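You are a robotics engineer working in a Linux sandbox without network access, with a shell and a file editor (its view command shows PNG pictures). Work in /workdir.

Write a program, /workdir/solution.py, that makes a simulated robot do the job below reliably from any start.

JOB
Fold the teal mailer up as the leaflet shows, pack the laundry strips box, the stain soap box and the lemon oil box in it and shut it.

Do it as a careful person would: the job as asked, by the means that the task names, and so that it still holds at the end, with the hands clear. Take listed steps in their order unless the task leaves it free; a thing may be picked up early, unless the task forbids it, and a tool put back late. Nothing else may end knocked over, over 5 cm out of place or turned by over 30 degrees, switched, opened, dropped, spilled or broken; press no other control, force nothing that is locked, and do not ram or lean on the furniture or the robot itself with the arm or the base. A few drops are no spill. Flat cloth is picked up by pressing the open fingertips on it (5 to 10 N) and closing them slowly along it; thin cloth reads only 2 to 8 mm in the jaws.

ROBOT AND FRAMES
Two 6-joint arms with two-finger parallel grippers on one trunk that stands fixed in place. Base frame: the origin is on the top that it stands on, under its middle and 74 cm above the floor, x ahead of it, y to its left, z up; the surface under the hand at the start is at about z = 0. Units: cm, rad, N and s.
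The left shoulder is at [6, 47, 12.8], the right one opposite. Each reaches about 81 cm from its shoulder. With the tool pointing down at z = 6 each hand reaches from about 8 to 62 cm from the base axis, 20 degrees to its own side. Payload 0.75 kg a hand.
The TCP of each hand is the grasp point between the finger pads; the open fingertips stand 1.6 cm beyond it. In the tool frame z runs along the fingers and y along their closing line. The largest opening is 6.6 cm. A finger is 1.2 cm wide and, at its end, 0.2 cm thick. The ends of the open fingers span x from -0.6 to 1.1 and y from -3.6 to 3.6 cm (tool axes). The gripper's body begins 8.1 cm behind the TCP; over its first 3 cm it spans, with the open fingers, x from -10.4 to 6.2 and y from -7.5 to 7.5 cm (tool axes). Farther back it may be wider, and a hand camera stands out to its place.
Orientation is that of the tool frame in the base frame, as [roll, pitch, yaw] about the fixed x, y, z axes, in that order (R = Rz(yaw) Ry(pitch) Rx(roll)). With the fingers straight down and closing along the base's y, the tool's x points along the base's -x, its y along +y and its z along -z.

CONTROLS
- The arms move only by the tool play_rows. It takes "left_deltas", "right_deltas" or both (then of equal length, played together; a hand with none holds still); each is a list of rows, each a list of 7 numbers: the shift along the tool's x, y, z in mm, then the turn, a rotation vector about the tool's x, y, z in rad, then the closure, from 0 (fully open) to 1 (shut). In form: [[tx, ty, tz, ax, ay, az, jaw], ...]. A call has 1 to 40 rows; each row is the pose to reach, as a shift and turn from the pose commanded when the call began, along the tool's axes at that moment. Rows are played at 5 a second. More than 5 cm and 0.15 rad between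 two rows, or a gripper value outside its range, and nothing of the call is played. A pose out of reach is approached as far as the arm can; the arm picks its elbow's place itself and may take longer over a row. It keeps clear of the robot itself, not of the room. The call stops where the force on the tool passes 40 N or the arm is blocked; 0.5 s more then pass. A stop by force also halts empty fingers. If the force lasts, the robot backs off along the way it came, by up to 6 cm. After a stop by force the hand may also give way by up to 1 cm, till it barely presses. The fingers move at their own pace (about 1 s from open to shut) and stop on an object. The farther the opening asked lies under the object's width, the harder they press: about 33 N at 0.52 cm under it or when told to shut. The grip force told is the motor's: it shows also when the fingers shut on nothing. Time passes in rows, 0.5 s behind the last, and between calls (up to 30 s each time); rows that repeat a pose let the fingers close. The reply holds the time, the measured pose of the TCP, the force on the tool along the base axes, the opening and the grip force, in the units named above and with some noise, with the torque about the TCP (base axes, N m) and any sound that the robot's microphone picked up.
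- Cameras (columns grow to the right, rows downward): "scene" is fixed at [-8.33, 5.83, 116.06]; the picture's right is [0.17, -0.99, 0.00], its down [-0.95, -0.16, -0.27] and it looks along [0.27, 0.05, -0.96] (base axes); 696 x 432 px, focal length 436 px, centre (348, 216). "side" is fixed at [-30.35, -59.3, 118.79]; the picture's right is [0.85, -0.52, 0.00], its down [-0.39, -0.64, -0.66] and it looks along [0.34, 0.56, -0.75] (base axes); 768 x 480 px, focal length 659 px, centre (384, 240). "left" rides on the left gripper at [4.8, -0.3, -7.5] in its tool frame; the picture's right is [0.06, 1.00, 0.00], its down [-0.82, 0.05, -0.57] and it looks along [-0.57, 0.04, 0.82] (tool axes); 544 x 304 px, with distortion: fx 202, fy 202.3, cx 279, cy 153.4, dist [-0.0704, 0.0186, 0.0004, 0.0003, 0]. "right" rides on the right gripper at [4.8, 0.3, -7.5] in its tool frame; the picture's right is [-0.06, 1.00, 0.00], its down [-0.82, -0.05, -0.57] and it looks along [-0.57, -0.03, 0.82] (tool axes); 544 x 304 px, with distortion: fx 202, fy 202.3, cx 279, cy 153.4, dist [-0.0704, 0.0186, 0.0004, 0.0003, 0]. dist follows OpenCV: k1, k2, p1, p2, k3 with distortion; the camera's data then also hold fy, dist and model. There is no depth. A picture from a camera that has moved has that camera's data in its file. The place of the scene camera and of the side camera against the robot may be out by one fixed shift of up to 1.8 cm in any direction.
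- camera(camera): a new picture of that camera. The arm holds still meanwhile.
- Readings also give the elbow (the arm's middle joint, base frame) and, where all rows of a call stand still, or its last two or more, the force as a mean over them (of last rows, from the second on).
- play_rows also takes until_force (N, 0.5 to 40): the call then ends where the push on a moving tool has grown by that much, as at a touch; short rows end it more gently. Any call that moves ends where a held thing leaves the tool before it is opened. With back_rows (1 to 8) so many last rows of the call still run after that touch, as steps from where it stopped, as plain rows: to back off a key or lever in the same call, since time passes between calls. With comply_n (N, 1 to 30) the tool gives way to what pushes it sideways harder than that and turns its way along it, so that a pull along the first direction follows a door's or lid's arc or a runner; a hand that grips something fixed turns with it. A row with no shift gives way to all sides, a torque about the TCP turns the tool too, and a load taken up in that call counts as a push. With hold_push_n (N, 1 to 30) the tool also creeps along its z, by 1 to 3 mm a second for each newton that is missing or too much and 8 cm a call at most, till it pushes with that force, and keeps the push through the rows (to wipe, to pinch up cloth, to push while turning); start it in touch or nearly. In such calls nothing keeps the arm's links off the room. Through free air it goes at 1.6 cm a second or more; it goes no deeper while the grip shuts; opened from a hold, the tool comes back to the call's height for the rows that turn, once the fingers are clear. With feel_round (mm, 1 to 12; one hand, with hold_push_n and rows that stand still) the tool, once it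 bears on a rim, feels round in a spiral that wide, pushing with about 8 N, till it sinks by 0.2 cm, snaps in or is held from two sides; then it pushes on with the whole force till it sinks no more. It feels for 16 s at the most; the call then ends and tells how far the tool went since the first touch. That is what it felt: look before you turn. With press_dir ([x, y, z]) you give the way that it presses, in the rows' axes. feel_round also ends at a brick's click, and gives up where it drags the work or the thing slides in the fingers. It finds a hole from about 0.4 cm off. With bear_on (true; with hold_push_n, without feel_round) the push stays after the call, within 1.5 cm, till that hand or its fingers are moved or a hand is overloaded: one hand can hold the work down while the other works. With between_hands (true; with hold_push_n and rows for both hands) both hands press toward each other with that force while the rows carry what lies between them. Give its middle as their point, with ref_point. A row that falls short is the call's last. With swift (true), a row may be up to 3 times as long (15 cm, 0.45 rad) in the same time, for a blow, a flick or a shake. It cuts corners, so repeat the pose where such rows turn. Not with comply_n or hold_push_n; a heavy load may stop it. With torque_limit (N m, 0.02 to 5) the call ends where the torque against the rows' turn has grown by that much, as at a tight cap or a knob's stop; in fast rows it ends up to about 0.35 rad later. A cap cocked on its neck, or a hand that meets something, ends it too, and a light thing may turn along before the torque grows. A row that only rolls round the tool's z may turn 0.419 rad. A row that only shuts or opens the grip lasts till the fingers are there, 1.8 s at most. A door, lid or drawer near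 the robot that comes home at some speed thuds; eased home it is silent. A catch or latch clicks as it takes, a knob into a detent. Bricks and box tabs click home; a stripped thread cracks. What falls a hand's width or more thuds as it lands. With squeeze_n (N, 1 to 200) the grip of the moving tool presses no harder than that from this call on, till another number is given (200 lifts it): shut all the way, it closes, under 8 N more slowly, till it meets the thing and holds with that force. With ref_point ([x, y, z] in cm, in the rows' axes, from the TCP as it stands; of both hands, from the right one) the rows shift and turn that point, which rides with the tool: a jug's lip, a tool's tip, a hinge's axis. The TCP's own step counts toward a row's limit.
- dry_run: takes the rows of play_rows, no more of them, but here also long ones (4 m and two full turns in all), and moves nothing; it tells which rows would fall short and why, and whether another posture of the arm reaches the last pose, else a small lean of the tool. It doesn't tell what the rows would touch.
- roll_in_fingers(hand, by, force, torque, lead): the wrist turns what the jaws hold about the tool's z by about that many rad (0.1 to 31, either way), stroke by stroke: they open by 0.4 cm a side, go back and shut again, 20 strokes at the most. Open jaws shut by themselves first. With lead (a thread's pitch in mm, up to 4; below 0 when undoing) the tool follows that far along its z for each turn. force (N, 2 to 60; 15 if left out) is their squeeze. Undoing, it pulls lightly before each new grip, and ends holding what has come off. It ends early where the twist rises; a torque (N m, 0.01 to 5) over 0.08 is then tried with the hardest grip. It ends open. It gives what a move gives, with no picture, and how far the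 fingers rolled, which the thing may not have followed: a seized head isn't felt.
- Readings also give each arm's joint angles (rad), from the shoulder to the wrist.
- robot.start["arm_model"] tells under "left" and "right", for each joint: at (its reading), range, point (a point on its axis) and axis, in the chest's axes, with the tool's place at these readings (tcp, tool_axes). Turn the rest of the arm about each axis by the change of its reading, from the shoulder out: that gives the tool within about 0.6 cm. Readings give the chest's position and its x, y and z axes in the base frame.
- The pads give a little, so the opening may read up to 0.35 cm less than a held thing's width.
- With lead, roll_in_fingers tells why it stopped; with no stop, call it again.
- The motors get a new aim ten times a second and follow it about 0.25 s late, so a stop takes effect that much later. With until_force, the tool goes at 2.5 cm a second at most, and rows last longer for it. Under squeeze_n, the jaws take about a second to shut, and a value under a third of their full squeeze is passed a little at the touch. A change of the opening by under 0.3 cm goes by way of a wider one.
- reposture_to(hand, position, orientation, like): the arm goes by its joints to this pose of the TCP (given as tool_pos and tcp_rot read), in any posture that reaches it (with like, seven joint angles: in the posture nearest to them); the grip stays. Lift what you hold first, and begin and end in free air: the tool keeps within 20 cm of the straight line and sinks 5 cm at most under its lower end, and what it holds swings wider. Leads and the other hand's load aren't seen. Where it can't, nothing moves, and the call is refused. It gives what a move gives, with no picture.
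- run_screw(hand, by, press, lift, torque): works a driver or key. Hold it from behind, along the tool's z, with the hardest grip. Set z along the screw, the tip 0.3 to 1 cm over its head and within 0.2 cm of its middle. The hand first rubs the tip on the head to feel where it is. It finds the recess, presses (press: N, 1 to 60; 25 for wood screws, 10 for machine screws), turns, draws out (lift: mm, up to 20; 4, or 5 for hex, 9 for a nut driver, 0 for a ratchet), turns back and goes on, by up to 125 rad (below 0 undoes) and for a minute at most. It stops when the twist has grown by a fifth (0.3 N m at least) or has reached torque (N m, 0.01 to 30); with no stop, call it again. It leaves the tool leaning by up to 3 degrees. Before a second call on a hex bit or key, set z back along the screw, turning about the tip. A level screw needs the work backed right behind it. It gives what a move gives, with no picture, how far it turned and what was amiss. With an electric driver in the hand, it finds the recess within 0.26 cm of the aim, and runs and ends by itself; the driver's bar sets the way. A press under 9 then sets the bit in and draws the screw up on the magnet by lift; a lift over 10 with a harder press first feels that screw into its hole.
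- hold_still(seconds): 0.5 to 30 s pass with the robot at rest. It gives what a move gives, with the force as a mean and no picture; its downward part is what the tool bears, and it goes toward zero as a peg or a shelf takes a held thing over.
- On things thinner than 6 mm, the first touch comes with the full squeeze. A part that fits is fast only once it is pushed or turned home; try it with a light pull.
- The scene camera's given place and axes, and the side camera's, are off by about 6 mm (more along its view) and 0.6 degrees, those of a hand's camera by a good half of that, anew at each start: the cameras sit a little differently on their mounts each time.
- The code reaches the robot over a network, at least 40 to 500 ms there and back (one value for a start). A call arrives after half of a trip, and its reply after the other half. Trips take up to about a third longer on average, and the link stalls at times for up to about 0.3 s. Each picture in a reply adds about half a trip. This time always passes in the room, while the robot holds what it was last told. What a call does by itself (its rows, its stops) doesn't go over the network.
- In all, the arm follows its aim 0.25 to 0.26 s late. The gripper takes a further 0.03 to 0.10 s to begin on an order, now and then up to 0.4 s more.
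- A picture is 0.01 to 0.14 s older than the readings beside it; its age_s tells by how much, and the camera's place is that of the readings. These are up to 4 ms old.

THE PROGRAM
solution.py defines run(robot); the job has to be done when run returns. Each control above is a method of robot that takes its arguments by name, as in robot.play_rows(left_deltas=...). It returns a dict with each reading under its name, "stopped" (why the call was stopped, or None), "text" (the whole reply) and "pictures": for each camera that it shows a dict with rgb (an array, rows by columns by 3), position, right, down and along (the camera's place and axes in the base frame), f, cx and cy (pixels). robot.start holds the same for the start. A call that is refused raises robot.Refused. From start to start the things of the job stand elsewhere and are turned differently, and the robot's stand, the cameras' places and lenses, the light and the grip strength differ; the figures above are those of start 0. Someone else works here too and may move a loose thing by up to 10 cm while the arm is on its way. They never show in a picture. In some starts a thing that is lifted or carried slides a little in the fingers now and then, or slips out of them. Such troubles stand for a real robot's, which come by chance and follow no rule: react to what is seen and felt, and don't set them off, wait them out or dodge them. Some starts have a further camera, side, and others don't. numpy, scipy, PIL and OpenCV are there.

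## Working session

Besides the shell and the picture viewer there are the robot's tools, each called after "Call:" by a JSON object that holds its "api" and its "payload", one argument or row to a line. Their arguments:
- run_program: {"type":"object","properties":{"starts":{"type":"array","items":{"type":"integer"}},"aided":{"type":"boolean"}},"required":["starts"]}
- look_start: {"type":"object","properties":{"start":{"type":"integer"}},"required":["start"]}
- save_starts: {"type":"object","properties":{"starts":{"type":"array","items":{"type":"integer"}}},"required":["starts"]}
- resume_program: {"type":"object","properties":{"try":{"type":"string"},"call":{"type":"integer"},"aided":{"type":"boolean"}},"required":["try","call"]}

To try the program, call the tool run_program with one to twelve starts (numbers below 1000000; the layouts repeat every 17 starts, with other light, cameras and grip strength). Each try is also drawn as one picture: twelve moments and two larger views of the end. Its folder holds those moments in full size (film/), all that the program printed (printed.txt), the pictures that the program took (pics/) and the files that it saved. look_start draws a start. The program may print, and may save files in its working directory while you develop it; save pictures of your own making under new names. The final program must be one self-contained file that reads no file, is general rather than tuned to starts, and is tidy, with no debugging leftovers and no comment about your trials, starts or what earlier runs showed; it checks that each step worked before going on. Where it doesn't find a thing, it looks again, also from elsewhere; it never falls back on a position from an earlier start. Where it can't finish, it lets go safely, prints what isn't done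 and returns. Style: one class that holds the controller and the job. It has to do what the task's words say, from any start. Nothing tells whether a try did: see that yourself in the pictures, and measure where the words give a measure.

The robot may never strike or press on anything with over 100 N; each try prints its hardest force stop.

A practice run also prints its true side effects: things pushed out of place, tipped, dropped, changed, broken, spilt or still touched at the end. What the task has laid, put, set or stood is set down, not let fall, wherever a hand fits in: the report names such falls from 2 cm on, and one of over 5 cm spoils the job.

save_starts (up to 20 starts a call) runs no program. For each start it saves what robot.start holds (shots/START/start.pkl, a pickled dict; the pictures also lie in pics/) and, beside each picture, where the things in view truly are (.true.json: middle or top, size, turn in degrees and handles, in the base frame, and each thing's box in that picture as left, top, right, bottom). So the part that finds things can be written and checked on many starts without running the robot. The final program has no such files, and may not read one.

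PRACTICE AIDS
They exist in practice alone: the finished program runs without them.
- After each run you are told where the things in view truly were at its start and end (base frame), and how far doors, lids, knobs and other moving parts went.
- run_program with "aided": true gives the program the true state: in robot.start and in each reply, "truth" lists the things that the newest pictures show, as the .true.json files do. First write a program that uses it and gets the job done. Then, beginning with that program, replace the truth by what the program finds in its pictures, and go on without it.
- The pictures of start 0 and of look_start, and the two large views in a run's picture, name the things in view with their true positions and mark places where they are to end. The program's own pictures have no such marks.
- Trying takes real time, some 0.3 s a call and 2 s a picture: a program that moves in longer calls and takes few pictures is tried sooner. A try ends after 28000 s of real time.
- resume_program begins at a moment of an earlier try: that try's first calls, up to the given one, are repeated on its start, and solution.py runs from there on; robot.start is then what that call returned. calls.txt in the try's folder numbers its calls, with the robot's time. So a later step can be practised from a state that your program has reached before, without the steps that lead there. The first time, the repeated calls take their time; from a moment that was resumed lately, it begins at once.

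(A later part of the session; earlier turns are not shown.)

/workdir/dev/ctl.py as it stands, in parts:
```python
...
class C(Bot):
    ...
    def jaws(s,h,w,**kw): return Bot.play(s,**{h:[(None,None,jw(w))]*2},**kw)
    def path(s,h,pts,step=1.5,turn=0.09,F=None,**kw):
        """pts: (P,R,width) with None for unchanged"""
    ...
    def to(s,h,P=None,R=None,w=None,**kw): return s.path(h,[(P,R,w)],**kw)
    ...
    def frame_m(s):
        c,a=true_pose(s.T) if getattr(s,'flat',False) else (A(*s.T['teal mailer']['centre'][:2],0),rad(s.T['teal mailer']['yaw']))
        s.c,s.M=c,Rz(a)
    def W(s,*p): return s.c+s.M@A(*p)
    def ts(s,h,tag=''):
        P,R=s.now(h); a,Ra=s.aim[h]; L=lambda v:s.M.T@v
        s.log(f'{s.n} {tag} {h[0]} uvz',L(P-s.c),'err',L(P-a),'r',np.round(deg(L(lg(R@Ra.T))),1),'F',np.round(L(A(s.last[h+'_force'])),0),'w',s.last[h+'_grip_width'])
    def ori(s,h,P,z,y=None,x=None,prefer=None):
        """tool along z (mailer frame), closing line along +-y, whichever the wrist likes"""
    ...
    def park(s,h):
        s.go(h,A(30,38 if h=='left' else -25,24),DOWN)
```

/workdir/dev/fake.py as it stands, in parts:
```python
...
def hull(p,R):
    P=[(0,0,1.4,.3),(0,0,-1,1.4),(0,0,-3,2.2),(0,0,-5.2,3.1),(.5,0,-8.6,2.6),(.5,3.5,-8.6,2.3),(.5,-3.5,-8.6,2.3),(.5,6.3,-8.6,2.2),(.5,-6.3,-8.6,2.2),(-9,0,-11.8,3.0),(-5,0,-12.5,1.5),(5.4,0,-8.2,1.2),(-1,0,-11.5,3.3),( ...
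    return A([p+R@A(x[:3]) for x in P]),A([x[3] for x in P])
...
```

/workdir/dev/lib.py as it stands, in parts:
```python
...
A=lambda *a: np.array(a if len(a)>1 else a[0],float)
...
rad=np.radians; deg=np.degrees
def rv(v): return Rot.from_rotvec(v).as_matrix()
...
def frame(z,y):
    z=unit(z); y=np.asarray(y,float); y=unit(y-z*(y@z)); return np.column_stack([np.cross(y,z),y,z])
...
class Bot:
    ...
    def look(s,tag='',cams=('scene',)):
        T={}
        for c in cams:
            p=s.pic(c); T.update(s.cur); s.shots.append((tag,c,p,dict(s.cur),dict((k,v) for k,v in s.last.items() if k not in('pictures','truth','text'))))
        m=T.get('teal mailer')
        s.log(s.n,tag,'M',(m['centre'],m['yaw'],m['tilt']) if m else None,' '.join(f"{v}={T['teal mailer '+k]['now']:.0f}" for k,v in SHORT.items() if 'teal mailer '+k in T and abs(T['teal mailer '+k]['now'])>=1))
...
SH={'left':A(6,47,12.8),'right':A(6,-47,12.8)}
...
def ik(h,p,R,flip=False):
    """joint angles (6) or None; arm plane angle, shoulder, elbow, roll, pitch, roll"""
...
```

Call:
{"api": "resume_program", "payload": {
  "try": "019_start2",
  "call": 44,
  "aided": true
}}

```text
start 2: the program ran to its end; ended at 132 s after 38 calls; force stops 0; side effects: none; picture: runs/020_start2/film.png
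truly, at the start (base frame, cm): teal mailer middle [10.8, 20.3, 0.2], turned -111.0 degrees; laundry strips box middle [27.7, -22.1, 1.7], turned -76.0 degrees; teal mailer inside top [11.2, 20.2, 0.3], turned -111.0 degrees; stain soap box middle [18.9, -24.3, 1.8], turned -76.0 degrees; lemon oil box middle [10.7, -26.4, 1.8], turned -76.0 degrees; teal mailer tuck flap middle [38.0, 9.8, 0.2], turned to -0.0 degrees (shut 90.0, open 0.0); teal mailer lid middle [29.2, 13.2, 0.2], turned to -0.0 degrees (shut 90.0, open 0.0); teal mailer right lid wing middle [25.0, 2.1, 0.2], turned to 0.0 degrees (shut 90.0, open 0.0); teal mailer left lid wing middle [33.6, 24.2, 0.2], turned to 0.0 degrees (shut 90.0, open 0.0); teal mailer back wall middle [20.1, 16.7, 0.2], turned to -0.0 degrees (shut 90.0, open 0.0); small black board middle [19.2, -24.3, 0.5], turned -76.0 degrees; teal mailer right back ear middle [15.3, 4.8, 0.2], turned to 0.0 degrees (shut 90.0, open 0.0); teal mailer left back ear middle [24.6, 28.8, 0.2], turned to 0.0 degrees (shut 90.0, open 0.0); teal mailer right outer wall middle [5.8, 7.4, 0.2], turned to 0.0 degrees (shut 90.0, open 0.0); teal mailer left outer wall middle [15.9, 33.3, 0.2], turned to 0.0 degrees (shut 90.0, open 0.0); teal mailer right wall top middle [4.4, 3.8, 0.2], turned to 0.0 degrees (shut 90.0, open 0.0)
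truly, at the end (base frame, cm): teal mailer middle [26.1, 13.5, 0.2], turned -104.0 degrees; laundry strips box middle [27.7, -22.1, 1.7], turned -76.0 degrees; teal mailer inside top [26.5, 13.4, 0.3], turned -104.0 degrees; stain soap box middle [18.9, -24.3, 1.8], turned -76.0 degrees; lemon oil box middle [10.7, -26.4, 1.8], turned -76.0 degrees; teal mailer front wall middle [18.6, 15.5, 3.4], turned to 68.5 degrees (shut 90.0, open 0.0); teal mailer left front ear middle [21.9, 27.9, 3.3], turned to 0.0 degrees (shut 90.0, open 0.0); teal mailer left outer wall middle [29.5, 27.0, 0.2], turned to 0.3 degrees (shut 90.0, open 0.0); teal mailer right front ear middle [15.5, 3.0, 3.3], turned to -0.0 degrees (shut 90.0, open 0.0); teal mailer left wall top middle [30.5, 30.8, 0.2], turned to 0.0 degrees (shut 90.0, open 0.0); teal mailer back wall middle [35.7, 11.1, 0.2], turned to -0.0 degrees (shut 90.0, open 0.0); teal mailer right outer wall middle [22.6, 0.1, 0.2], turned to 0.0 degrees (shut 90.0, open 0.0); teal mailer left inner wall middle [31.5, 34.5, 0.2], turned to -0.0 degrees (shut 90.0, open 0.0); teal mailer left back ear middle [38.8, 23.6, 0.2], turned to 0.4 degrees (shut 90.0, open 0.0); teal mailer right wall top middle [21.7, -3.7, 0.2], turned to 0.0 degrees (shut 90.0, open 0.0); teal mailer right back ear middle [32.4, -1.4, 0.2], turned to 0.4 degrees (shut 90.0, open 0.0)
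truly, parts that move: teal mailer tuck flap turns from 90 (shut) to 0 (open) degrees: -0 at the start, -0 to -0 on the way, 0 at the end; teal mailer lid turns from 90 (shut) to 0 (open) degrees: -0 at the start, -0 to -0 on the way, 0 at the end; teal mailer right lid wing turns from 90 (shut) to 0 (open) degrees: 0 at the start, 0 to 0.1 on the way, 0.1 at the end; teal mailer left lid wing turns from 90 (shut) to 0 (open) degrees: 0 at the start, 0 to 0.2 on the way, 0.2 at the end; teal mailer back wall turns from 90 (shut) to 0 (open) degrees: -0 at the start, -0.1 to 2.4 on the way, -0 at the end; teal mailer right back ear turns from 90 (shut) to 0 (open) degrees: 0 at the start, 0 to 0.5 on the way, 0.4 at the end; teal mailer left back ear turns from 90 (shut) to 0 (open) degrees: 0 at the start, 0 to 0.4 on the way, 0.4 at the end; teal mailer right outer wall turns from 90 (shut) to 0 (open) degrees: 0 at the start, 0 to 0.5 on the way, 0 at the end
```

```bash
cd /workdir; python dev/view.py -s 50 -n 4 -w 330 -i 1:13
```

```text
/workdir/runs/020_start2
1 rest M ([25.8, 13.9, 0.2], -104.0, 0) F=21
8 top90 l uvz [-2.84 -6.41  4.78] err [ 0.16 -0.01  0.13] r [ 0.4 -0.1 -0.4] F [-2. -2.  0.] w 0.19
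[-0.33, -0.24, -0.09]
9 top90 M ([26.0, 13.4, 0.5], -105.0, 2) F=85 B=2
12 rest M ([25.8, 13.9, 0.2], -104.0, 0) F=41
17 top105 l uvz [-2.91 -5.17  4.66] err [0.09 0.09 0.16] r [ 0.2 -0.5 -0.2] F [-2. -3.  0.] w 0.19
[-0.24, -0.19, -0.01]
18 top105 M ([26.1, 13.5, 0.3], -104.0, 1) F=102 B=1
21 rest M ([26.0, 14.0, 0.2], -104.0, 0) F=51
24 top120 l uvz [-2.95 -4.6   3.34] err [0.05 0.05 0.06] r [-0.1 -0.3 -0.1] F [-2. -3.  0.] w 0.23
[-0.19, -0.2, 0.0]
25 top120 M ([26.2, 13.4, 0.3], -105.0, 1) F=118 B=1
28 rest M ([26.0, 13.7, 0.2], -104.0, 0) F=59
31 top135 l uvz [-2.97 -3.93  2.76] err [ 0.03 -0.    0.03] r [ 0.1 -0.4 -0.3] F [-2. -3.  1.] w 0.18
[-0.17, -0.2, 0.07]
32 top135 M ([26.2, 13.3, 0.2], -105.0, 1) F=133
36 rest M ([26.1, 13.5, 0.2], -104.0, 0) F=68
38 wait M ([26.1, 13.5, 0.2], -104.0, 0) F=68
```

```bash
cd /workdir; cp dev/exp.py dev/old1.py; cat > dev/ops.py <<'E'
from ctl import *
def dirv(a): return A(-np.cos(rad(a)),np.sin(rad(a)))
def nout(a): return A(-np.sin(rad(a)),-np.cos(rad(a)))
class Plane:
    """2-D work plane: s along 'inward' direction e, z up; tool slanted about its closing line"""
    def __init__(s,b,h,origin,e,slant=0):
        s.o=b.W(*origin,0); s.e=b.M@A(*e,0); s.ax=np.cross(UP,s.e); s.h=h
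        side=s.ax*np.sign(s.ax@(s.o-SH[h])); z=-UP*np.cos(rad(slant))+side*np.sin(rad(slant))
        s.R0=min((frame(z,k*s.e) for k in(1,-1)),key=lambda R:abs(ik(h,s.o,R)[5]))
    def pose(s,Q,E,w=None,finger=0):
        """finger=1: Q is the pad tip of the outer finger"""
        if finger: Q=Q-finger*nout(E)*w/2
        return s.o+s.e*Q[0]+UP*Q[1],rv(s.ax*rad(E-90))@s.R0,w
def ang(b,n): return b.T['teal mailer '+n]['now']
def enter(b,pl,H,th,Lp=6.9,depth=2.8):
    h=pl.h; t=max(46,th); Ed=H+dirv(th)*Lp-nout(t)*0.7
    p=pl.pose(Ed+dirv(t)*3+A(0,3),t); b.go(h,p[0],p[1],2.6)
    b.path(h,[pl.pose(Ed+dirv(t)*1.5,t),pl.pose(Ed-dirv(t)*depth,t),pl.pose(H+dirv(t)*(Lp-depth),t,0)]); b.jaws(h,0); return t
E
cat > dev/exp.py <<'E'
from ops import *
def go(b):
    L,Rr='left','right'
    b.look('start',('left','scene')); b.frame_m(); W=b.W
    pl=Plane(b,L,(-3,0),(0,1),slant=20); O=A(6.4,0.15); Pb=lambda be:O+12.8*dirv(be)
    t=enter(b,pl,Pb(0),ang(b,'front wall')); r=4.1
    b.path(L,[pl.pose(Pb(0)+dirv(a)*r,a) for a in np.linspace(t,60,4)])
    b.look('pinched'); b.frame_m(); pl=Plane(b,L,(-3,0),(0,1),slant=20)
    P=W(0,10.3,0.55); Rh=b.ori(Rr,P,(-0.6,-0.5,-0.66),x=(0.5,-0.6,0),prefer=(0.5,-0.6,0))
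    b.go(Rr,P+6*UP,Rh,0); b.to(Rr,P+1*UP); b.to(Rr,P,F=A(0,0,-10),step=0.4); b.ts(Rr,'hold')
    E=lambda be:np.interp(be,[0,100,125],[60,105,108])
    pin=lambda be:pl.pose(Pb(be)+dirv(E(be))*r,E(be))
    for a,c in((0,35),(35,70),(70,108)):
        b.path(L,[pin(x) for x in np.linspace(a,c,8)[1:]]); b.ts(L,str(c)); b.ts(Rr); b.look(str(c),('scene','side'))
    b.path(Rr,[(P+0.7*UP,),(P+0.7*UP+b.M@A(9,5,2),),(P+b.M@A(22,8,10),)]); b.park(Rr); b.look('left',('scene',))
    b.path(L,[pin(x) for x in np.linspace(108,125,5)[1:]]); b.ts(L); b.look('125',('side',))
    def prs(be,k=1):
        a=min(be+38,180+deg(np.arcsin(min(1,(Pb(be)[1]-0.45)/6.9)))); a=E(125)+(a-E(125))*k
        return pl.pose(Pb(be)+dirv(a)*r+nout(a)*0.15,108-38*k,0.3+6.3*k,1)
    b.path(L,[prs(125+10*k,k) for k in np.linspace(0,1,8)[1:]]); b.ts(L); b.look('open',('scene','side'))
    for a,c in((135,150),(150,160),(160,166)):
        b.path(L,[prs(x) for x in np.linspace(a,c,4)[1:]]); b.ts(L); b.look(str(c),('side',))
    b.path(L,[prs(x) for x in np.linspace(166,135,6)[1:]]+[pl.pose(Pb(be)+dirv(be+ff)*r,90,6.6,1) for be,ff in((120,30),(105,20),(90,10),(80,5))]); b.look('back',('scene','side'))
E
python dev/fake.py f2.pkl
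```

```text
calls 38
(12, 'right', 'table') -0.9
```

```bash
cd /workdir; sed -i 's/(-0.6,-0.5,-0.66)/(-0.58,-0.45,-0.69)/; s/(0.5,-0.6,0)/(0.45,-0.58,0)/g' dev/exp.py; sed -i 's/(.5,6.3,-8.6,2.2),(.5,-6.3,-8.6,2.2)/(.5,6.2,-8.6,1.9),(.5,-6.2,-8.6,1.9)/' dev/fake.py; python dev/fake.py f2.pkl
```

```text
calls 38
(12, 'right', 'table') -0.0
```

Call:
{"api": "resume_program", "payload": {
  "try": "019_start2",
  "call": 44,
  "aided": true
}}

```text
start 2: the program ran to its end; ended at 90 s after 38 calls; force stops 0; side effects: sample box front is still touched; picture: runs/021_start2/film.png
truly, at the start (base frame, cm): teal mailer middle [10.8, 20.3, 0.2], turned -111.0 degrees; laundry strips box middle [27.7, -22.1, 1.7], turned -76.0 degrees; teal mailer inside top [11.2, 20.2, 0.3], turned -111.0 degrees; stain soap box middle [18.9, -24.3, 1.8], turned -76.0 degrees; lemon oil box middle [10.7, -26.4, 1.8], turned -76.0 degrees; teal mailer tuck flap middle [38.0, 9.8, 0.2], turned to -0.0 degrees (shut 90.0, open 0.0); teal mailer lid middle [29.2, 13.2, 0.2], turned to -0.0 degrees (shut 90.0, open 0.0); teal mailer right lid wing middle [25.0, 2.1, 0.2], turned to 0.0 degrees (shut 90.0, open 0.0); teal mailer left lid wing middle [33.6, 24.2, 0.2], turned to 0.0 degrees (shut 90.0, open 0.0); teal mailer back wall middle [20.1, 16.7, 0.2], turned to -0.0 degrees (shut 90.0, open 0.0); small black board middle [19.2, -24.3, 0.5], turned -76.0 degrees; teal mailer right back ear middle [15.3, 4.8, 0.2], turned to 0.0 degrees (shut 90.0, open 0.0); teal mailer left back ear middle [24.6, 28.8, 0.2], turned to 0.0 degrees (shut 90.0, open 0.0); teal mailer right outer wall middle [5.8, 7.4, 0.2], turned to 0.0 degrees (shut 90.0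, open 0.0); teal mailer left outer wall middle [15.9, 33.3, 0.2], turned to 0.0 degrees (shut 90.0, open 0.0); teal mailer right wall top middle [4.4, 3.8, 0.2], turned to 0.0 degrees (shut 90.0, open 0.0)
truly, at the end (base frame, cm): teal mailer middle [30.7, 11.7, 6.5], turned -102.0 degrees; laundry strips box middle [27.7, -22.1, 1.7], turned -76.0 degrees; teal mailer inside top [30.9, 11.7, 6.1], turned -102.0 degrees; stain soap box middle [18.9, -24.3, 1.8], turned -76.0 degrees; lemon oil box middle [10.7, -26.4, 1.8], turned -76.0 degrees; teal mailer front wall middle [30.1, 11.9, 16.4], turned to 5.3 degrees (shut 90.0, open 0.0); teal mailer left front ear middle [32.8, 24.5, 16.3], turned to 0.3 degrees (shut 90.0, open 0.0); teal mailer left outer wall middle [33.6, 25.3, 6.5], turned to 0.1 degrees (shut 90.0, open 0.0); teal mailer right front ear middle [27.4, -0.7, 16.3], turned to 0.4 degrees (shut 90.0, open 0.0); teal mailer left wall top middle [34.4, 29.1, 6.5], turned to -0.1 degrees (shut 90.0, open 0.0); teal mailer back wall middle [34.8, 10.9, 0.2], turned to 84.7 degrees (shut 90.0, open 0.0); teal mailer lid middle [43.9, 8.9, 2.5], turned to 22.4 degrees (shut 90.0, open 0.0); teal mailer left back ear middle [37.3, 23.5, 0.2], turned to 0.0 degrees (shut 90.0, open 0.0); teal mailer left lid wing middle [46.4, 20.5, 2.6], turned to 0.3 degrees (shut 90.0, open 0.0); teal mailer left inner wall middle [35.2, 32.9, 6.5], turned to -0.1 degrees (shut 90.0, open 0.0); teal mailer right outer wall middle [27.8, -1.8, 6.5], turned to 0.1 degrees (shut 90.0, open 0.0)
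truly, parts that move: teal mailer tuck flap turns from 90 (shut) to 0 (open) degrees: -0 at the start, -0 to 0.1 on the way, 0 at the end; teal mailer lid turns from 90 (shut) to 0 (open) degrees: -0 at the start, -0 to 54.3 on the way, 22.4 at the end; teal mailer right lid wing turns from 90 (shut) to 0 (open) degrees: 0 at the start, 0 to 0.3 on the way, 0.3 at the end; teal mailer left lid wing turns from 90 (shut) to 0 (open) degrees: 0 at the start, 0 to 0.3 on the way, 0.3 at the end; teal mailer back wall turns from 90 (shut) to 0 (open) degrees: -0 at the start, -0 to 141.9 on the way, 84.7 at the end; teal mailer right back ear turns from 90 (shut) to 0 (open) degrees: 0 at the start, 0 to 0.3 on the way, 0.3 at the end; teal mailer left back ear turns from 90 (shut) to 0 (open) degrees: 0 at the start, -10.9 to 0.2 on the way, 0 at the end; teal mailer right outer wall turns from 90 (shut) to 0 (open) degrees: 0 at the start, 0 to 0.4 on the way, 0.1 at the end
```

```bash
cd /workdir; python dev/view.py -s 70 -n 4 -w 350 -k side -c "[33,12,6]"
```

```text
/workdir/runs/021_start2
2 start M ([25.8, 13.9, 0.2], -104.0, 0) F=21
8 pinched M ([26.2, 13.6, 0.2], -103.0, 0) F=57
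12 hold r uvz [ 0.21 10.08  0.27] err [ 0.21 -0.22 -0.28] r [-1.  -0.3 -0.2] F [ 8. -3. 14.] w 0.0
13 35 l uvz [-3.09 -5.36 11.33] err [-0.09 -0.26 -0.13] r [-0.5  0.2  0.4] F [-4. -4. -1.] w 0.19
13  r uvz [ 0.22 10.2   0.28] err [ 0.22 -0.1  -0.27] r [-1.  -0.2 -0.3] F [ 6. -2. 14.] w 0.0
15 35 M ([27.2, 13.2, 3.7], -103.0, 33) F=44 B=32
16 70 l uvz [-3.24  1.95 16.39] err [-0.24 -0.18  0.11] r [-0.3  0.1  0.6] F [-5. -6.  2.] w 0.2
16  r uvz [ 0.22 10.33  0.27] err [ 0.22  0.03 -0.28] r [-1.  -0.2 -0.4] F [ 5. -1. 13.] w 0.0
18 70 M ([30.3, 12.5, 6.1], -102.0, 68) F=26 B=68
19 108 l uvz [-3.51 11.44 16.48] err [-0.51 -0.04  0.21] r [-0.7  0.3  0.9] F [-7. -9.  2.] w 0.18
19  r uvz [ 0.21 10.42  0.25] err [ 0.21  0.12 -0.3 ] r [-1.1 -0.3 -0.5] F [ 5. -1. 13.] w 0.0
21 108 M ([34.4, 11.5, 6.3], -102.0, 106) F=4 B=106
24 left M ([34.6, 11.0, 6.4], -102.0, 104) F=4 B=104
25  l uvz [-3.1  15.11 15.07] err [-0.1   0.11  0.54] r [ 0.4 -0.3  0.7] F [-2. -4.  5.] w 0.2
26 125 M ([36.4, 10.6, 5.6], -102.0, 122) F=-12 B=122
27  l uvz [-3.02 22.71 11.43] err [-0.02  0.1   0.45] r [ 0.4 -0.2  0.1] F [1. 5. 3.] w 6.62
29 open M ([38.7, 10.1, 4.9], -104.0, 143) F=8 B=136 Lid=8 eLB=-1
30  l uvz [-3.05 25.28  7.96] err [-0.05  0.61  0.71] r [ 1.1 -0.6  0.8] F [-2. -2.  5.] w 6.57
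31 150 M ([39.9, 9.8, 4.9], -103.0, 167) Lo=-1 F=19 B=139 Lid=28 eLB=-4
32  l uvz [-2.99 26.04  5.12] err [0.01 0.56 0.58] r [ 1.1 -0.6  0.4] F [-0. -1.  2.] w 6.54
33 160 M ([40.6, 9.5, 4.6], -103.0, 174) F=17 B=140 Lid=46 eLB=-7
34  l uvz [-3.03 26.26  3.7 ] err [-0.03  0.53  0.85] r [ 1.2 -0.8  0.6] F [1. 2. 8.] w 6.55
35 166 M ([40.9, 9.4, 4.1], -103.0, 164) B=142 Lid=54 eLB=-11
38 back M ([30.7, 11.7, 6.5], -102.0, 85) F=5 B=85 Lid=22
```

```bash
cd /workdir; ls; ls dev runs tmp; wc -l dev/*.py; cat dev/lib.py
```

```text
dev
pics
runs
shots
solution.py
start0
tmp
dev:
__pycache__
ctl.py
exp.py
fake.py
lib.py
old1.py
ops.py
view.py
vis.py

runs:
002_start0
003_start5
004_start5
005_start2
006_start2
007_start2
008_start2
009_start2
010_start2
011_start2
012_start2
013_start2
014_start2
015_start2
016_start2
017_start2
018_start2
019_start2
020_start2
021_start2

tmp:
a.png
b.png
c.png
cal.pkl
cal.py
cal2.py
cal3.py
f.py
f2.pkl
fake.pkl
g.py
geo.py
log.txt
m0.png
m1.png
m2.png
outline.py
ref.npz
sv.py
sv2.py
v.png
   64 dev/ctl.py
   23 dev/exp.py
   33 dev/fake.py
  143 dev/lib.py
   38 dev/old1.py
   18 dev/ops.py
   24 dev/view.py
   76 dev/vis.py
  419 total
import numpy as np, pickle, os, cv2
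from scipy.spatial.transform import Rotation as Rot
np.set_printoptions(precision=2,suppress=True,linewidth=160)
A=lambda *a: np.array(a if len(a)>1 else a[0],float)
unit=lambda v: np.asarray(v,float)/np.linalg.norm(v)
rad=np.radians; deg=np.degrees
def rv(v): return Rot.from_rotvec(v).as_matrix()
def lg(R): return Rot.from_matrix(R).as_rotvec()
def Rz(a): return rv([0,0,a])
def frame(z,y):
    z=unit(z); y=np.asarray(y,float); y=unit(y-z*(y@z)); return np.column_stack([np.cross(y,z),y,z])
def framex(z,x):
    z=unit(z); x=np.asarray(x,float); x=unit(x-z*(x@z)); return np.column_stack([x,np.cross(z,x),z])
DOWN=frame([0,0,-1],[0,1,0])
SHORT={'right inner wall':'Ri','right wall top':'Rt','right outer wall':'Ro','left inner wall':'Li','left wall top':'Lt','left outer wall':'Lo','front wall':'F','back wall':'B','lid':'Lid','tuck flap':'Tk','right front ear':'eRF','left front ear':'eLF','right back ear':'eRB','left back ear':'eLB','right lid wing':'wR','left lid wing':'wL'}
class Bot:
    def __init__(s,robot):
        s.r=robot; s.last=robot.start; s.T={}; s.n=0; s.out=open('log.txt','w'); s.k=0; s.shots=[]
        s.cmd={}; s.jaw={}
        s.note(robot.start)
        for h in('left','right'):
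            if h+'_tool_pos' not in s.last: s.last=s.call('hold_still',seconds=0.5)
            s.cmd[h]=s.pose(h); s.jaw[h]=float(np.clip(1-s.last[h+'_grip_width']/6.6,0,1))
            if s.jaw[h]<0.03: s.jaw[h]=0
            if s.jaw[h]>0.9: s.jaw[h]=1
    def log(s,*a): print(*a,file=s.out,flush=True)
    def note(s,r):
        for t in r.get('truth') or []: s.T[t['name']]=t
        s.cur={t['name']:t for t in r.get('truth') or []} or getattr(s,'cur',{})
    def call(s,name,**k):
        r=getattr(s.r,name)(**k); s.n+=1; s.note(r)
        if 'left_tool_pos' in r: s.last=r
        if r.get('stopped'): s.log('  STOPPED',s.n,name,r['stopped'])
        for key in r:
            if any(w in key for w in('sound','heard','short','note')): s.log('  ',s.n,key,r[key])
        return r
    def pose(s,h): return A(s.last[h+'_tool_pos']),Rot.from_euler('xyz',s.last[h+'_tcp_rot']).as_matrix()
    def tip(s,h,off=(0,0,1.6)):
        p,R=s.pose(h); return p+R@A(off)
    def goto(s,h,p,R,like=None):
        k=dict(like=like) if like is not None else {}
        r=s.call('reposture_to',hand=h,position=[float(x) for x in p],orientation=[float(x) for x in Rot.from_matrix(R).as_euler('xyz')],**k)
        s.cmd[h]=(A(p),R); return r
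    def play(s,step=2.0,turn=0.12,**kw):
        """left/right: list of waypoints (p,R,jaw) same count; interpolated together"""
        W={h:kw.pop(h) for h in('left','right') if kw.get(h) is not None}
        kw.pop('left',None);kw.pop('right',None)
        N=max(len(w) for w in W.values())
        rows={h:[] for h in W}; prev={h:(*s.cmd[h],s.jaw[h]) for h in W}
        for i in range(N):
            nx={}
            for h in W:
                w=W[h][min(i,len(W[h])-1)]
                nx[h]=(prev[h][0] if w[0] is None else A(w[0]),prev[h][1] if w[1] is None else w[1],prev[h][2] if len(w)<3 or w[2] is None else w[2])
            n=max(1,int(np.ceil(max(max(np.linalg.norm(nx[h][0]-prev[h][0])/step,np.linalg.norm(lg(prev[h][1].T@nx[h][1]))/turn) for h in W)-1e-6)))
            for h in W:
                a,b=prev[h],nx[h]; d=lg(a[1].T@b[1])
                for j in range(1,n+1): rows[h].append((a[0]+(b[0]-a[0])*j/n,a[1]@rv(d*j/n),a[2]+(b[2]-a[2])*j/n))
            prev=nx
        M=len(next(iter(rows.values())))
        for i in range(0,M,40):
            k={}
            for h in W:
                p0,R0=s.cmd[h]
                k[h+'_deltas']=[[float(x) for x in(*(R0.T@(p-p0)*10),*lg(R0.T@R),np.clip(j,0,1))] for p,R,j in rows[h][i:i+40]]
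            r=s.call('play_rows',**k,**kw)
            for h in W:
                p,R,j=rows[h][i:i+40][-1]; s.cmd[h]=(p,R); s.jaw[h]=j
            if r.get('stopped'):
                for h in W: s.cmd[h]=s.pose(h)
                break
        return r
    def move(s,h,p=None,R=None,jaw=None,**kw): return s.play(**{h:[(p,R,jaw)]},**kw)
    def grip(s,h,jaw,**kw): return s.play(**{h:[(None,None,jaw)]*2},**kw)
    def st(s,h,tag=''):
        p,R=s.pose(h); c,C=s.cmd[h]
        s.log(f'{s.n} {tag} {h[0]} p',p,'err',p-c,'rerr',deg(lg(R@C.T)),'F',A(s.last[h+'_force']),'w',s.last[h+'_grip_width'])
    def pic(s,c):
        r=s.call('camera',camera=c); return r['pictures'][c]
    def look(s,tag='',cams=('scene',)):
        T={}
        for c in cams:
            p=s.pic(c); T.update(s.cur); s.shots.append((tag,c,p,dict(s.cur),dict((k,v) for k,v in s.last.items() if k not in('pictures','truth','text'))))
        m=T.get('teal mailer')
        s.log(s.n,tag,'M',(m['centre'],m['yaw'],m['tilt']) if m else None,' '.join(f"{v}={T['teal mailer '+k]['now']:.0f}" for k,v in SHORT.items() if 'teal mailer '+k in T and abs(T['teal mailer '+k]['now'])>=1))
    def mail(s):
        m=s.T['teal mailer']; return A(*m['centre'][:2],0),Rz(rad(m['yaw']))
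    def save(s):
        pickle.dump(s.shots,open('shots.pkl','wb'))
        pickle.dump((s.cmd,s.jaw,s.n),open('state.pkl','wb'))
SH={'left':A(6,47,12.8),'right':A(6,-47,12.8)}
L1,L2,L3,E0=30.585,30.0,20.0,0.196
def ik(h,p,R,flip=False):
    """joint angles (6) or None; arm plane angle, shoulder, elbow, roll, pitch, roll"""
    w=A(p)-L3*R[:,2]-SH[h]; psi=np.arctan2(w[1],w[0]); r=np.hypot(w[0],w[1]); d=np.hypot(r,w[2])
    c=(d*d-L1*L1-L2*L2)/(2*L1*L2)
    if abs(c)>1: return None
    e=np.arccos(c); a=np.arctan2(r,w[2])-np.arctan2(L2*np.sin(e),L1+L2*c)
    j1=a-E0; j3=e+E0
    F=Rz(psi)@rv([0,j1+j3,0]); Q=F.T@R
    j4,j5,j6=Rot.from_matrix(Q).as_euler('ZYZ')
    if flip: j4,j5,j6=j4+np.pi,-j5,j6+np.pi
    wrap=lambda x:(x+np.pi)%(2*np.pi)-np.pi
    return A(psi,j1,j3,wrap(j4),j5,wrap(j6))
def reach(h,p,R): return np.linalg.norm(A(p)-L3*R[:,2]-SH[h])
def lean(az,tilt):
    """tool z: tilted from straight down toward azimuth az (deg)"""
    return A(np.sin(rad(tilt))*np.cos(rad(az)),np.sin(rad(tilt))*np.sin(rad(az)),-np.cos(rad(tilt)))
def _servo(s,h,p,R=None,n=3,tol=0.12,**kw):
    R=s.cmd[h][1] if R is None else R
    s.move(h,p,R,**kw)
    for i in range(n):
        e=A(p)-s.pose(h)[0]
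        if np.linalg.norm(e)<tol: break
        s.move(h,s.cmd[h][0]+e)
Bot.servo=_servo
def _touch(s,h,f=6,d=4,dirn=(0,0,-1)):
    return s.move(h,s.cmd[h][0]+d*A(dirn),step=0.3,until_force=f)
Bot.touch=_touch
def _press(s,h,f=10,n=6,bear=True):
    R=s.cmd[h][1]
    r=s.play(**{h:[(None,None)]*n},hold_push_n=f,press_dir=[float(x) for x in R.T@A(0,0,-1)],**(dict(bear_on=True) if bear else {}))
    s.cmd[h]=(s.pose(h)[0],R); return r
Bot.press=_press
def proj(p,X):
    d=np.atleast_2d(X)-p['position']; z=d@p['along']; x=d@p['right']/z; y=d@p['down']/z
    if 'dist' in p:
        k1,k2,p1,p2,_=p['dist']; r=x*x+y*y; g=1+k1*r+k2*r*r; x,y=x*g+2*p1*x*y+p2*(r+2*x*x),y*g+p1*(r+2*y*y)+2*p2*x*y
    return np.stack([p['cx']+p['f']*x,p['cy']+p.get('fy',p['f'])*y],-1)
def true_pose(T):
    """mailer pose refined from part centres"""
    m=T['teal mailer']; P=[];Q=[]
    for n,uv in{'teal mailer':(0,0),'teal mailer lid':(0,19.74),'teal mailer tuck flap':(0,29.17),'teal mailer back wall':(0,9.96),'teal mailer right outer wall':(13.88,0),'teal mailer left outer wall':(-13.88,0),'teal mailer right inner wall':(21.61,0),'teal mailer left inner wall':(-21.61,0),'teal mailer right lid wing':(11.87,19.8),'teal mailer left lid wing':(-11.87,19.8),'teal mailer right back ear':(12.87,9.8),'teal mailer left back ear':(-12.87,9.8)}.items():
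        if n in T: P.append(complex(*uv)); Q.append(complex(*T[n]['centre'][:2]))
    P=np.array(P);Q=np.array(Q); a=np.angle(((Q-Q.mean())*np.conj(P-P.mean())).sum()); c=Q.mean()-P.mean()*np.exp(1j*a)
    return A(c.real,c.imag,0),a
def axes_points(h,q):
    """joint axes and points of the canonical arm"""
    F0=Rz(q[0]); s=SH[h]; e=s+L1*(F0@rv([0,q[1]+E0,0]))[:,2]; F=F0@rv([0,q[1]+q[2],0]); w=e+L2*F[:,2]
    G=F@Rz(q[3]); H=G@rv([0,q[4],0]); R=H@Rz(q[5])
    return A([0,0,1],F0[:,1],F0[:,1],F[:,2],G[:,1],H[:,2]),A(s,s,e,w,w,w),w+L3*R[:,2],R
def canon(h,j):
    j=A(j)[[0,1,3,4,5,6]]; return j*(A(-1,1,1,-1,1,-1) if h=='left' else 1)
```

```bash
cd /workdir; cat dev/ctl.py; cat dev/ops.py; cat dev/exp.py; cat solution.py
```

```text
from lib import *
OFF={'left':rad([1.0,0.4,-1.15,-0.83,3.0,0.33]),'right':rad([1.02,0.36,-0.55,-2.06,-0.79,0.6])}
TIP=A(0,0,1.6); UP=A(0,0,1)
def grav(q,h):
    ax,pt,P,R=axes_points(h,q)
    ms=[(0.8,(pt[1]+pt[2])/2,2),(0.7,(pt[2]+pt[3])/2,3),(0.9,P-R[:,2]*12-R[:,0]*0.8,6)]
    return A([sum(m*9.81*ax[j]@np.cross(c-pt[j],[0,0,-1])/100 for m,c,k in ms if j<k) for j in range(6)])
FA=rad([.14,.11,.13,.2,.29,.17]); FB=rad([0,.15,.14,.57,.48,.72]); FC=rad([0,.10,.11,.2,0,.3])
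def jw(w): return float(np.clip(1-w/6.6,0,1))
class C(Bot):
    """poses are (tip between the fingers, R) in the true frame"""
    def __init__(s,robot):
        super().__init__(robot); s.aim={}; s.fs={}; s.q={}
        for h in('left','right'):
            s.aim[h]=s.now(h); s.fs[h]=np.zeros(6); s.q[h]=s.qt(h)
    def qt(s,h): return canon(h,s.last[h+'_joint angles'])+OFF[h]
    def now(s,h):
        p,R=s.pose(h); q=ik(h,p,R); q0=canon(h,s.last[h+'_joint angles'])
        if q is None or np.abs(q-q0).max()>0.05: q=q0
        _,_,P,R=axes_points(h,q+OFF[h]); return P+R@TIP,R
    def motor(s,h,P,R,F=None):
        q=ik(h,P-R@TIP,R)
        if q is None: raise ValueError(f'{h} cannot reach {P} {reach(h,P-R@TIP,R):.1f}')
        dq=(q-s.q[h]+np.pi)%(2*np.pi)-np.pi; s.fs[h]=np.clip(s.fs[h]+dq/0.003,-1,1); s.q[h]=q; g=grav(q,h)
        c=q-OFF[h]-FB*g+s.fs[h]*(FA+FC*np.abs(g))
        if F is not None:
            ax,pt,_,_=axes_points(h,q); c=c+np.cross(ax,(P-pt)/100)@F*A(1/300,1/300,1/300,1/100,1/100,1/80)
        _,_,p,Rr=axes_points(h,c); return p,Rr
    def go(s,h,P,R,w=None):
        if w is not None and abs(jw(w)-s.jaw[h])>0.01: s.jaws(h,w)
        s.aim[h]=(A(P),R); return s.goto(h,*s.motor(h,A(P),R))
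    def jaws(s,h,w,**kw): return Bot.play(s,**{h:[(None,None,jw(w))]*2},**kw)
    def path(s,h,pts,step=1.5,turn=0.09,F=None,**kw):
        """pts: (P,R,width) with None for unchanged"""
        a=(*s.aim[h],s.jaw[h]); rows=[]
        for w in pts:
            b=(a[0] if w[0] is None else A(w[0]),a[1] if len(w)<2 or w[1] is None else w[1],a[2] if len(w)<3 or w[2] is None else jw(w[2]))
            d=lg(a[1].T@b[1]); n=max(1,int(np.ceil(max(np.linalg.norm(b[0]-a[0])/step,np.linalg.norm(d)/turn)-1e-6)))
            for j in range(1,n+1): rows.append((*s.motor(h,a[0]+(b[0]-a[0])*j/n,a[1]@rv(d*j/n),F),a[2]+(b[2]-a[2])*j/n))
            a=b
        s.aim[h]=a[:2]; r=Bot.play(s,step=4.5,turn=0.14,**{h:rows},**kw)
        if r.get('stopped'): s.aim[h]=s.now(h)
        return r
    def to(s,h,P=None,R=None,w=None,**kw): return s.path(h,[(P,R,w)],**kw)
    def by(s,h,d,**kw): return s.to(h,s.aim[h][0]+A(d),**kw)
    def frame_m(s):
        c,a=true_pose(s.T) if getattr(s,'flat',False) else (A(*s.T['teal mailer']['centre'][:2],0),rad(s.T['teal mailer']['yaw']))
        s.c,s.M=c,Rz(a)
    def W(s,*p): return s.c+s.M@A(*p)
    def ts(s,h,tag=''):
        P,R=s.now(h); a,Ra=s.aim[h]; L=lambda v:s.M.T@v
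        s.log(f'{s.n} {tag} {h[0]} uvz',L(P-s.c),'err',L(P-a),'r',np.round(deg(L(lg(R@Ra.T))),1),'F',np.round(L(A(s.last[h+'_force'])),0),'w',s.last[h+'_grip_width'])
    def ori(s,h,P,z,y=None,x=None,prefer=None):
        """tool along z (mailer frame), closing line along +-y, whichever the wrist likes"""
        best=None
        for sg in(1,-1):
            R=s.M@(frame(z,sg*A(y)) if y is not None else framex(z,sg*A(x))); q=ik(h,P-R@TIP,R)
            if q is None: continue
            cost=abs(q[5]) if prefer is None else -R[:,0]@(s.M@A(prefer))
            if best is None or cost<best[0]: best=(cost,R)
        if best is None: raise ValueError(f'{h} cannot reach {P}')
        return best[1]
    def park(s,h):
        s.go(h,A(30,38 if h=='left' else -25,24),DOWN)
from ctl import *
def dirv(a): return A(-np.cos(rad(a)),np.sin(rad(a)))
def nout(a): return A(-np.sin(rad(a)),-np.cos(rad(a)))
class Plane:
    """2-D work plane: s along 'inward' direction e, z up; tool slanted about its closing line"""
    def __init__(s,b,h,origin,e,slant=0):
        s.o=b.W(*origin,0); s.e=b.M@A(*e,0); s.ax=np.cross(UP,s.e); s.h=h
        side=s.ax*np.sign(s.ax@(s.o-SH[h])); z=-UP*np.cos(rad(slant))+side*np.sin(rad(slant))
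        s.R0=min((frame(z,k*s.e) for k in(1,-1)),key=lambda R:abs(ik(h,s.o,R)[5]))
    def pose(s,Q,E,w=None,finger=0):
        """finger=1: Q is the pad tip of the outer finger"""
        if finger: Q=Q-finger*nout(E)*w/2
        return s.o+s.e*Q[0]+UP*Q[1],rv(s.ax*rad(E-90))@s.R0,w
def ang(b,n): return b.T['teal mailer '+n]['now']
def enter(b,pl,H,th,Lp=6.9,depth=2.8):
    h=pl.h; t=max(46,th); Ed=H+dirv(th)*Lp-nout(t)*0.7
    p=pl.pose(Ed+dirv(t)*3+A(0,3),t); b.go(h,p[0],p[1],2.6)
    b.path(h,[pl.pose(Ed+dirv(t)*1.5,t),pl.pose(Ed-dirv(t)*depth,t),pl.pose(H+dirv(t)*(Lp-depth),t,0)]); b.jaws(h,0); return t
from ops import *
def go(b):
    L,Rr='left','right'
    b.look('start',('left','scene')); b.frame_m(); W=b.W
    pl=Plane(b,L,(-3,0),(0,1),slant=20); O=A(6.4,0.15); Pb=lambda be:O+12.8*dirv(be)
    t=enter(b,pl,Pb(0),ang(b,'front wall')); r=4.1
    b.path(L,[pl.pose(Pb(0)+dirv(a)*r,a) for a in np.linspace(t,60,4)])
    b.look('pinched'); b.frame_m(); pl=Plane(b,L,(-3,0),(0,1),slant=20)
    P=W(0,10.3,0.55); Rh=b.ori(Rr,P,(-0.58,-0.45,-0.69),x=(0.45,-0.58,0),prefer=(0.45,-0.58,0))
    b.go(Rr,P+6*UP,Rh,0); b.to(Rr,P+1*UP); b.to(Rr,P,F=A(0,0,-10),step=0.4); b.ts(Rr,'hold')
    E=lambda be:np.interp(be,[0,100,125],[60,105,108])
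    pin=lambda be:pl.pose(Pb(be)+dirv(E(be))*r,E(be))
    for a,c in((0,35),(35,70),(70,108)):
        b.path(L,[pin(x) for x in np.linspace(a,c,8)[1:]]); b.ts(L,str(c)); b.ts(Rr); b.look(str(c),('scene','side'))
    b.path(Rr,[(P+0.7*UP,),(P+0.7*UP+b.M@A(9,5,2),),(P+b.M@A(22,8,10),)]); b.park(Rr); b.look('left',('scene',))
    b.path(L,[pin(x) for x in np.linspace(108,125,5)[1:]]); b.ts(L); b.look('125',('side',))
    def prs(be,k=1):
        a=min(be+38,180+deg(np.arcsin(min(1,(Pb(be)[1]-0.45)/6.9)))); a=E(125)+(a-E(125))*k
        return pl.pose(Pb(be)+dirv(a)*r+nout(a)*0.15,108-38*k,0.3+6.3*k,1)
    b.path(L,[prs(125+10*k,k) for k in np.linspace(0,1,8)[1:]]); b.ts(L); b.look('open',('scene','side'))
    for a,c in((135,150),(150,160),(160,166)):
        b.path(L,[prs(x) for x in np.linspace(a,c,4)[1:]]); b.ts(L); b.look(str(c),('side',))
    b.path(L,[prs(x) for x in np.linspace(166,135,6)[1:]]+[pl.pose(Pb(be)+dirv(be+ff)*r,90,6.6,1) for be,ff in((120,30),(105,20),(90,10),(80,5))]); b.look('back',('scene','side'))
import sys, traceback
sys.path.insert(0,'/workdir/dev')
def run(robot):
    import ctl, exp
    b=ctl.C(robot)
    try: exp.go(b)
    except Exception: b.log(traceback.format_exc())
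    b.save()
```

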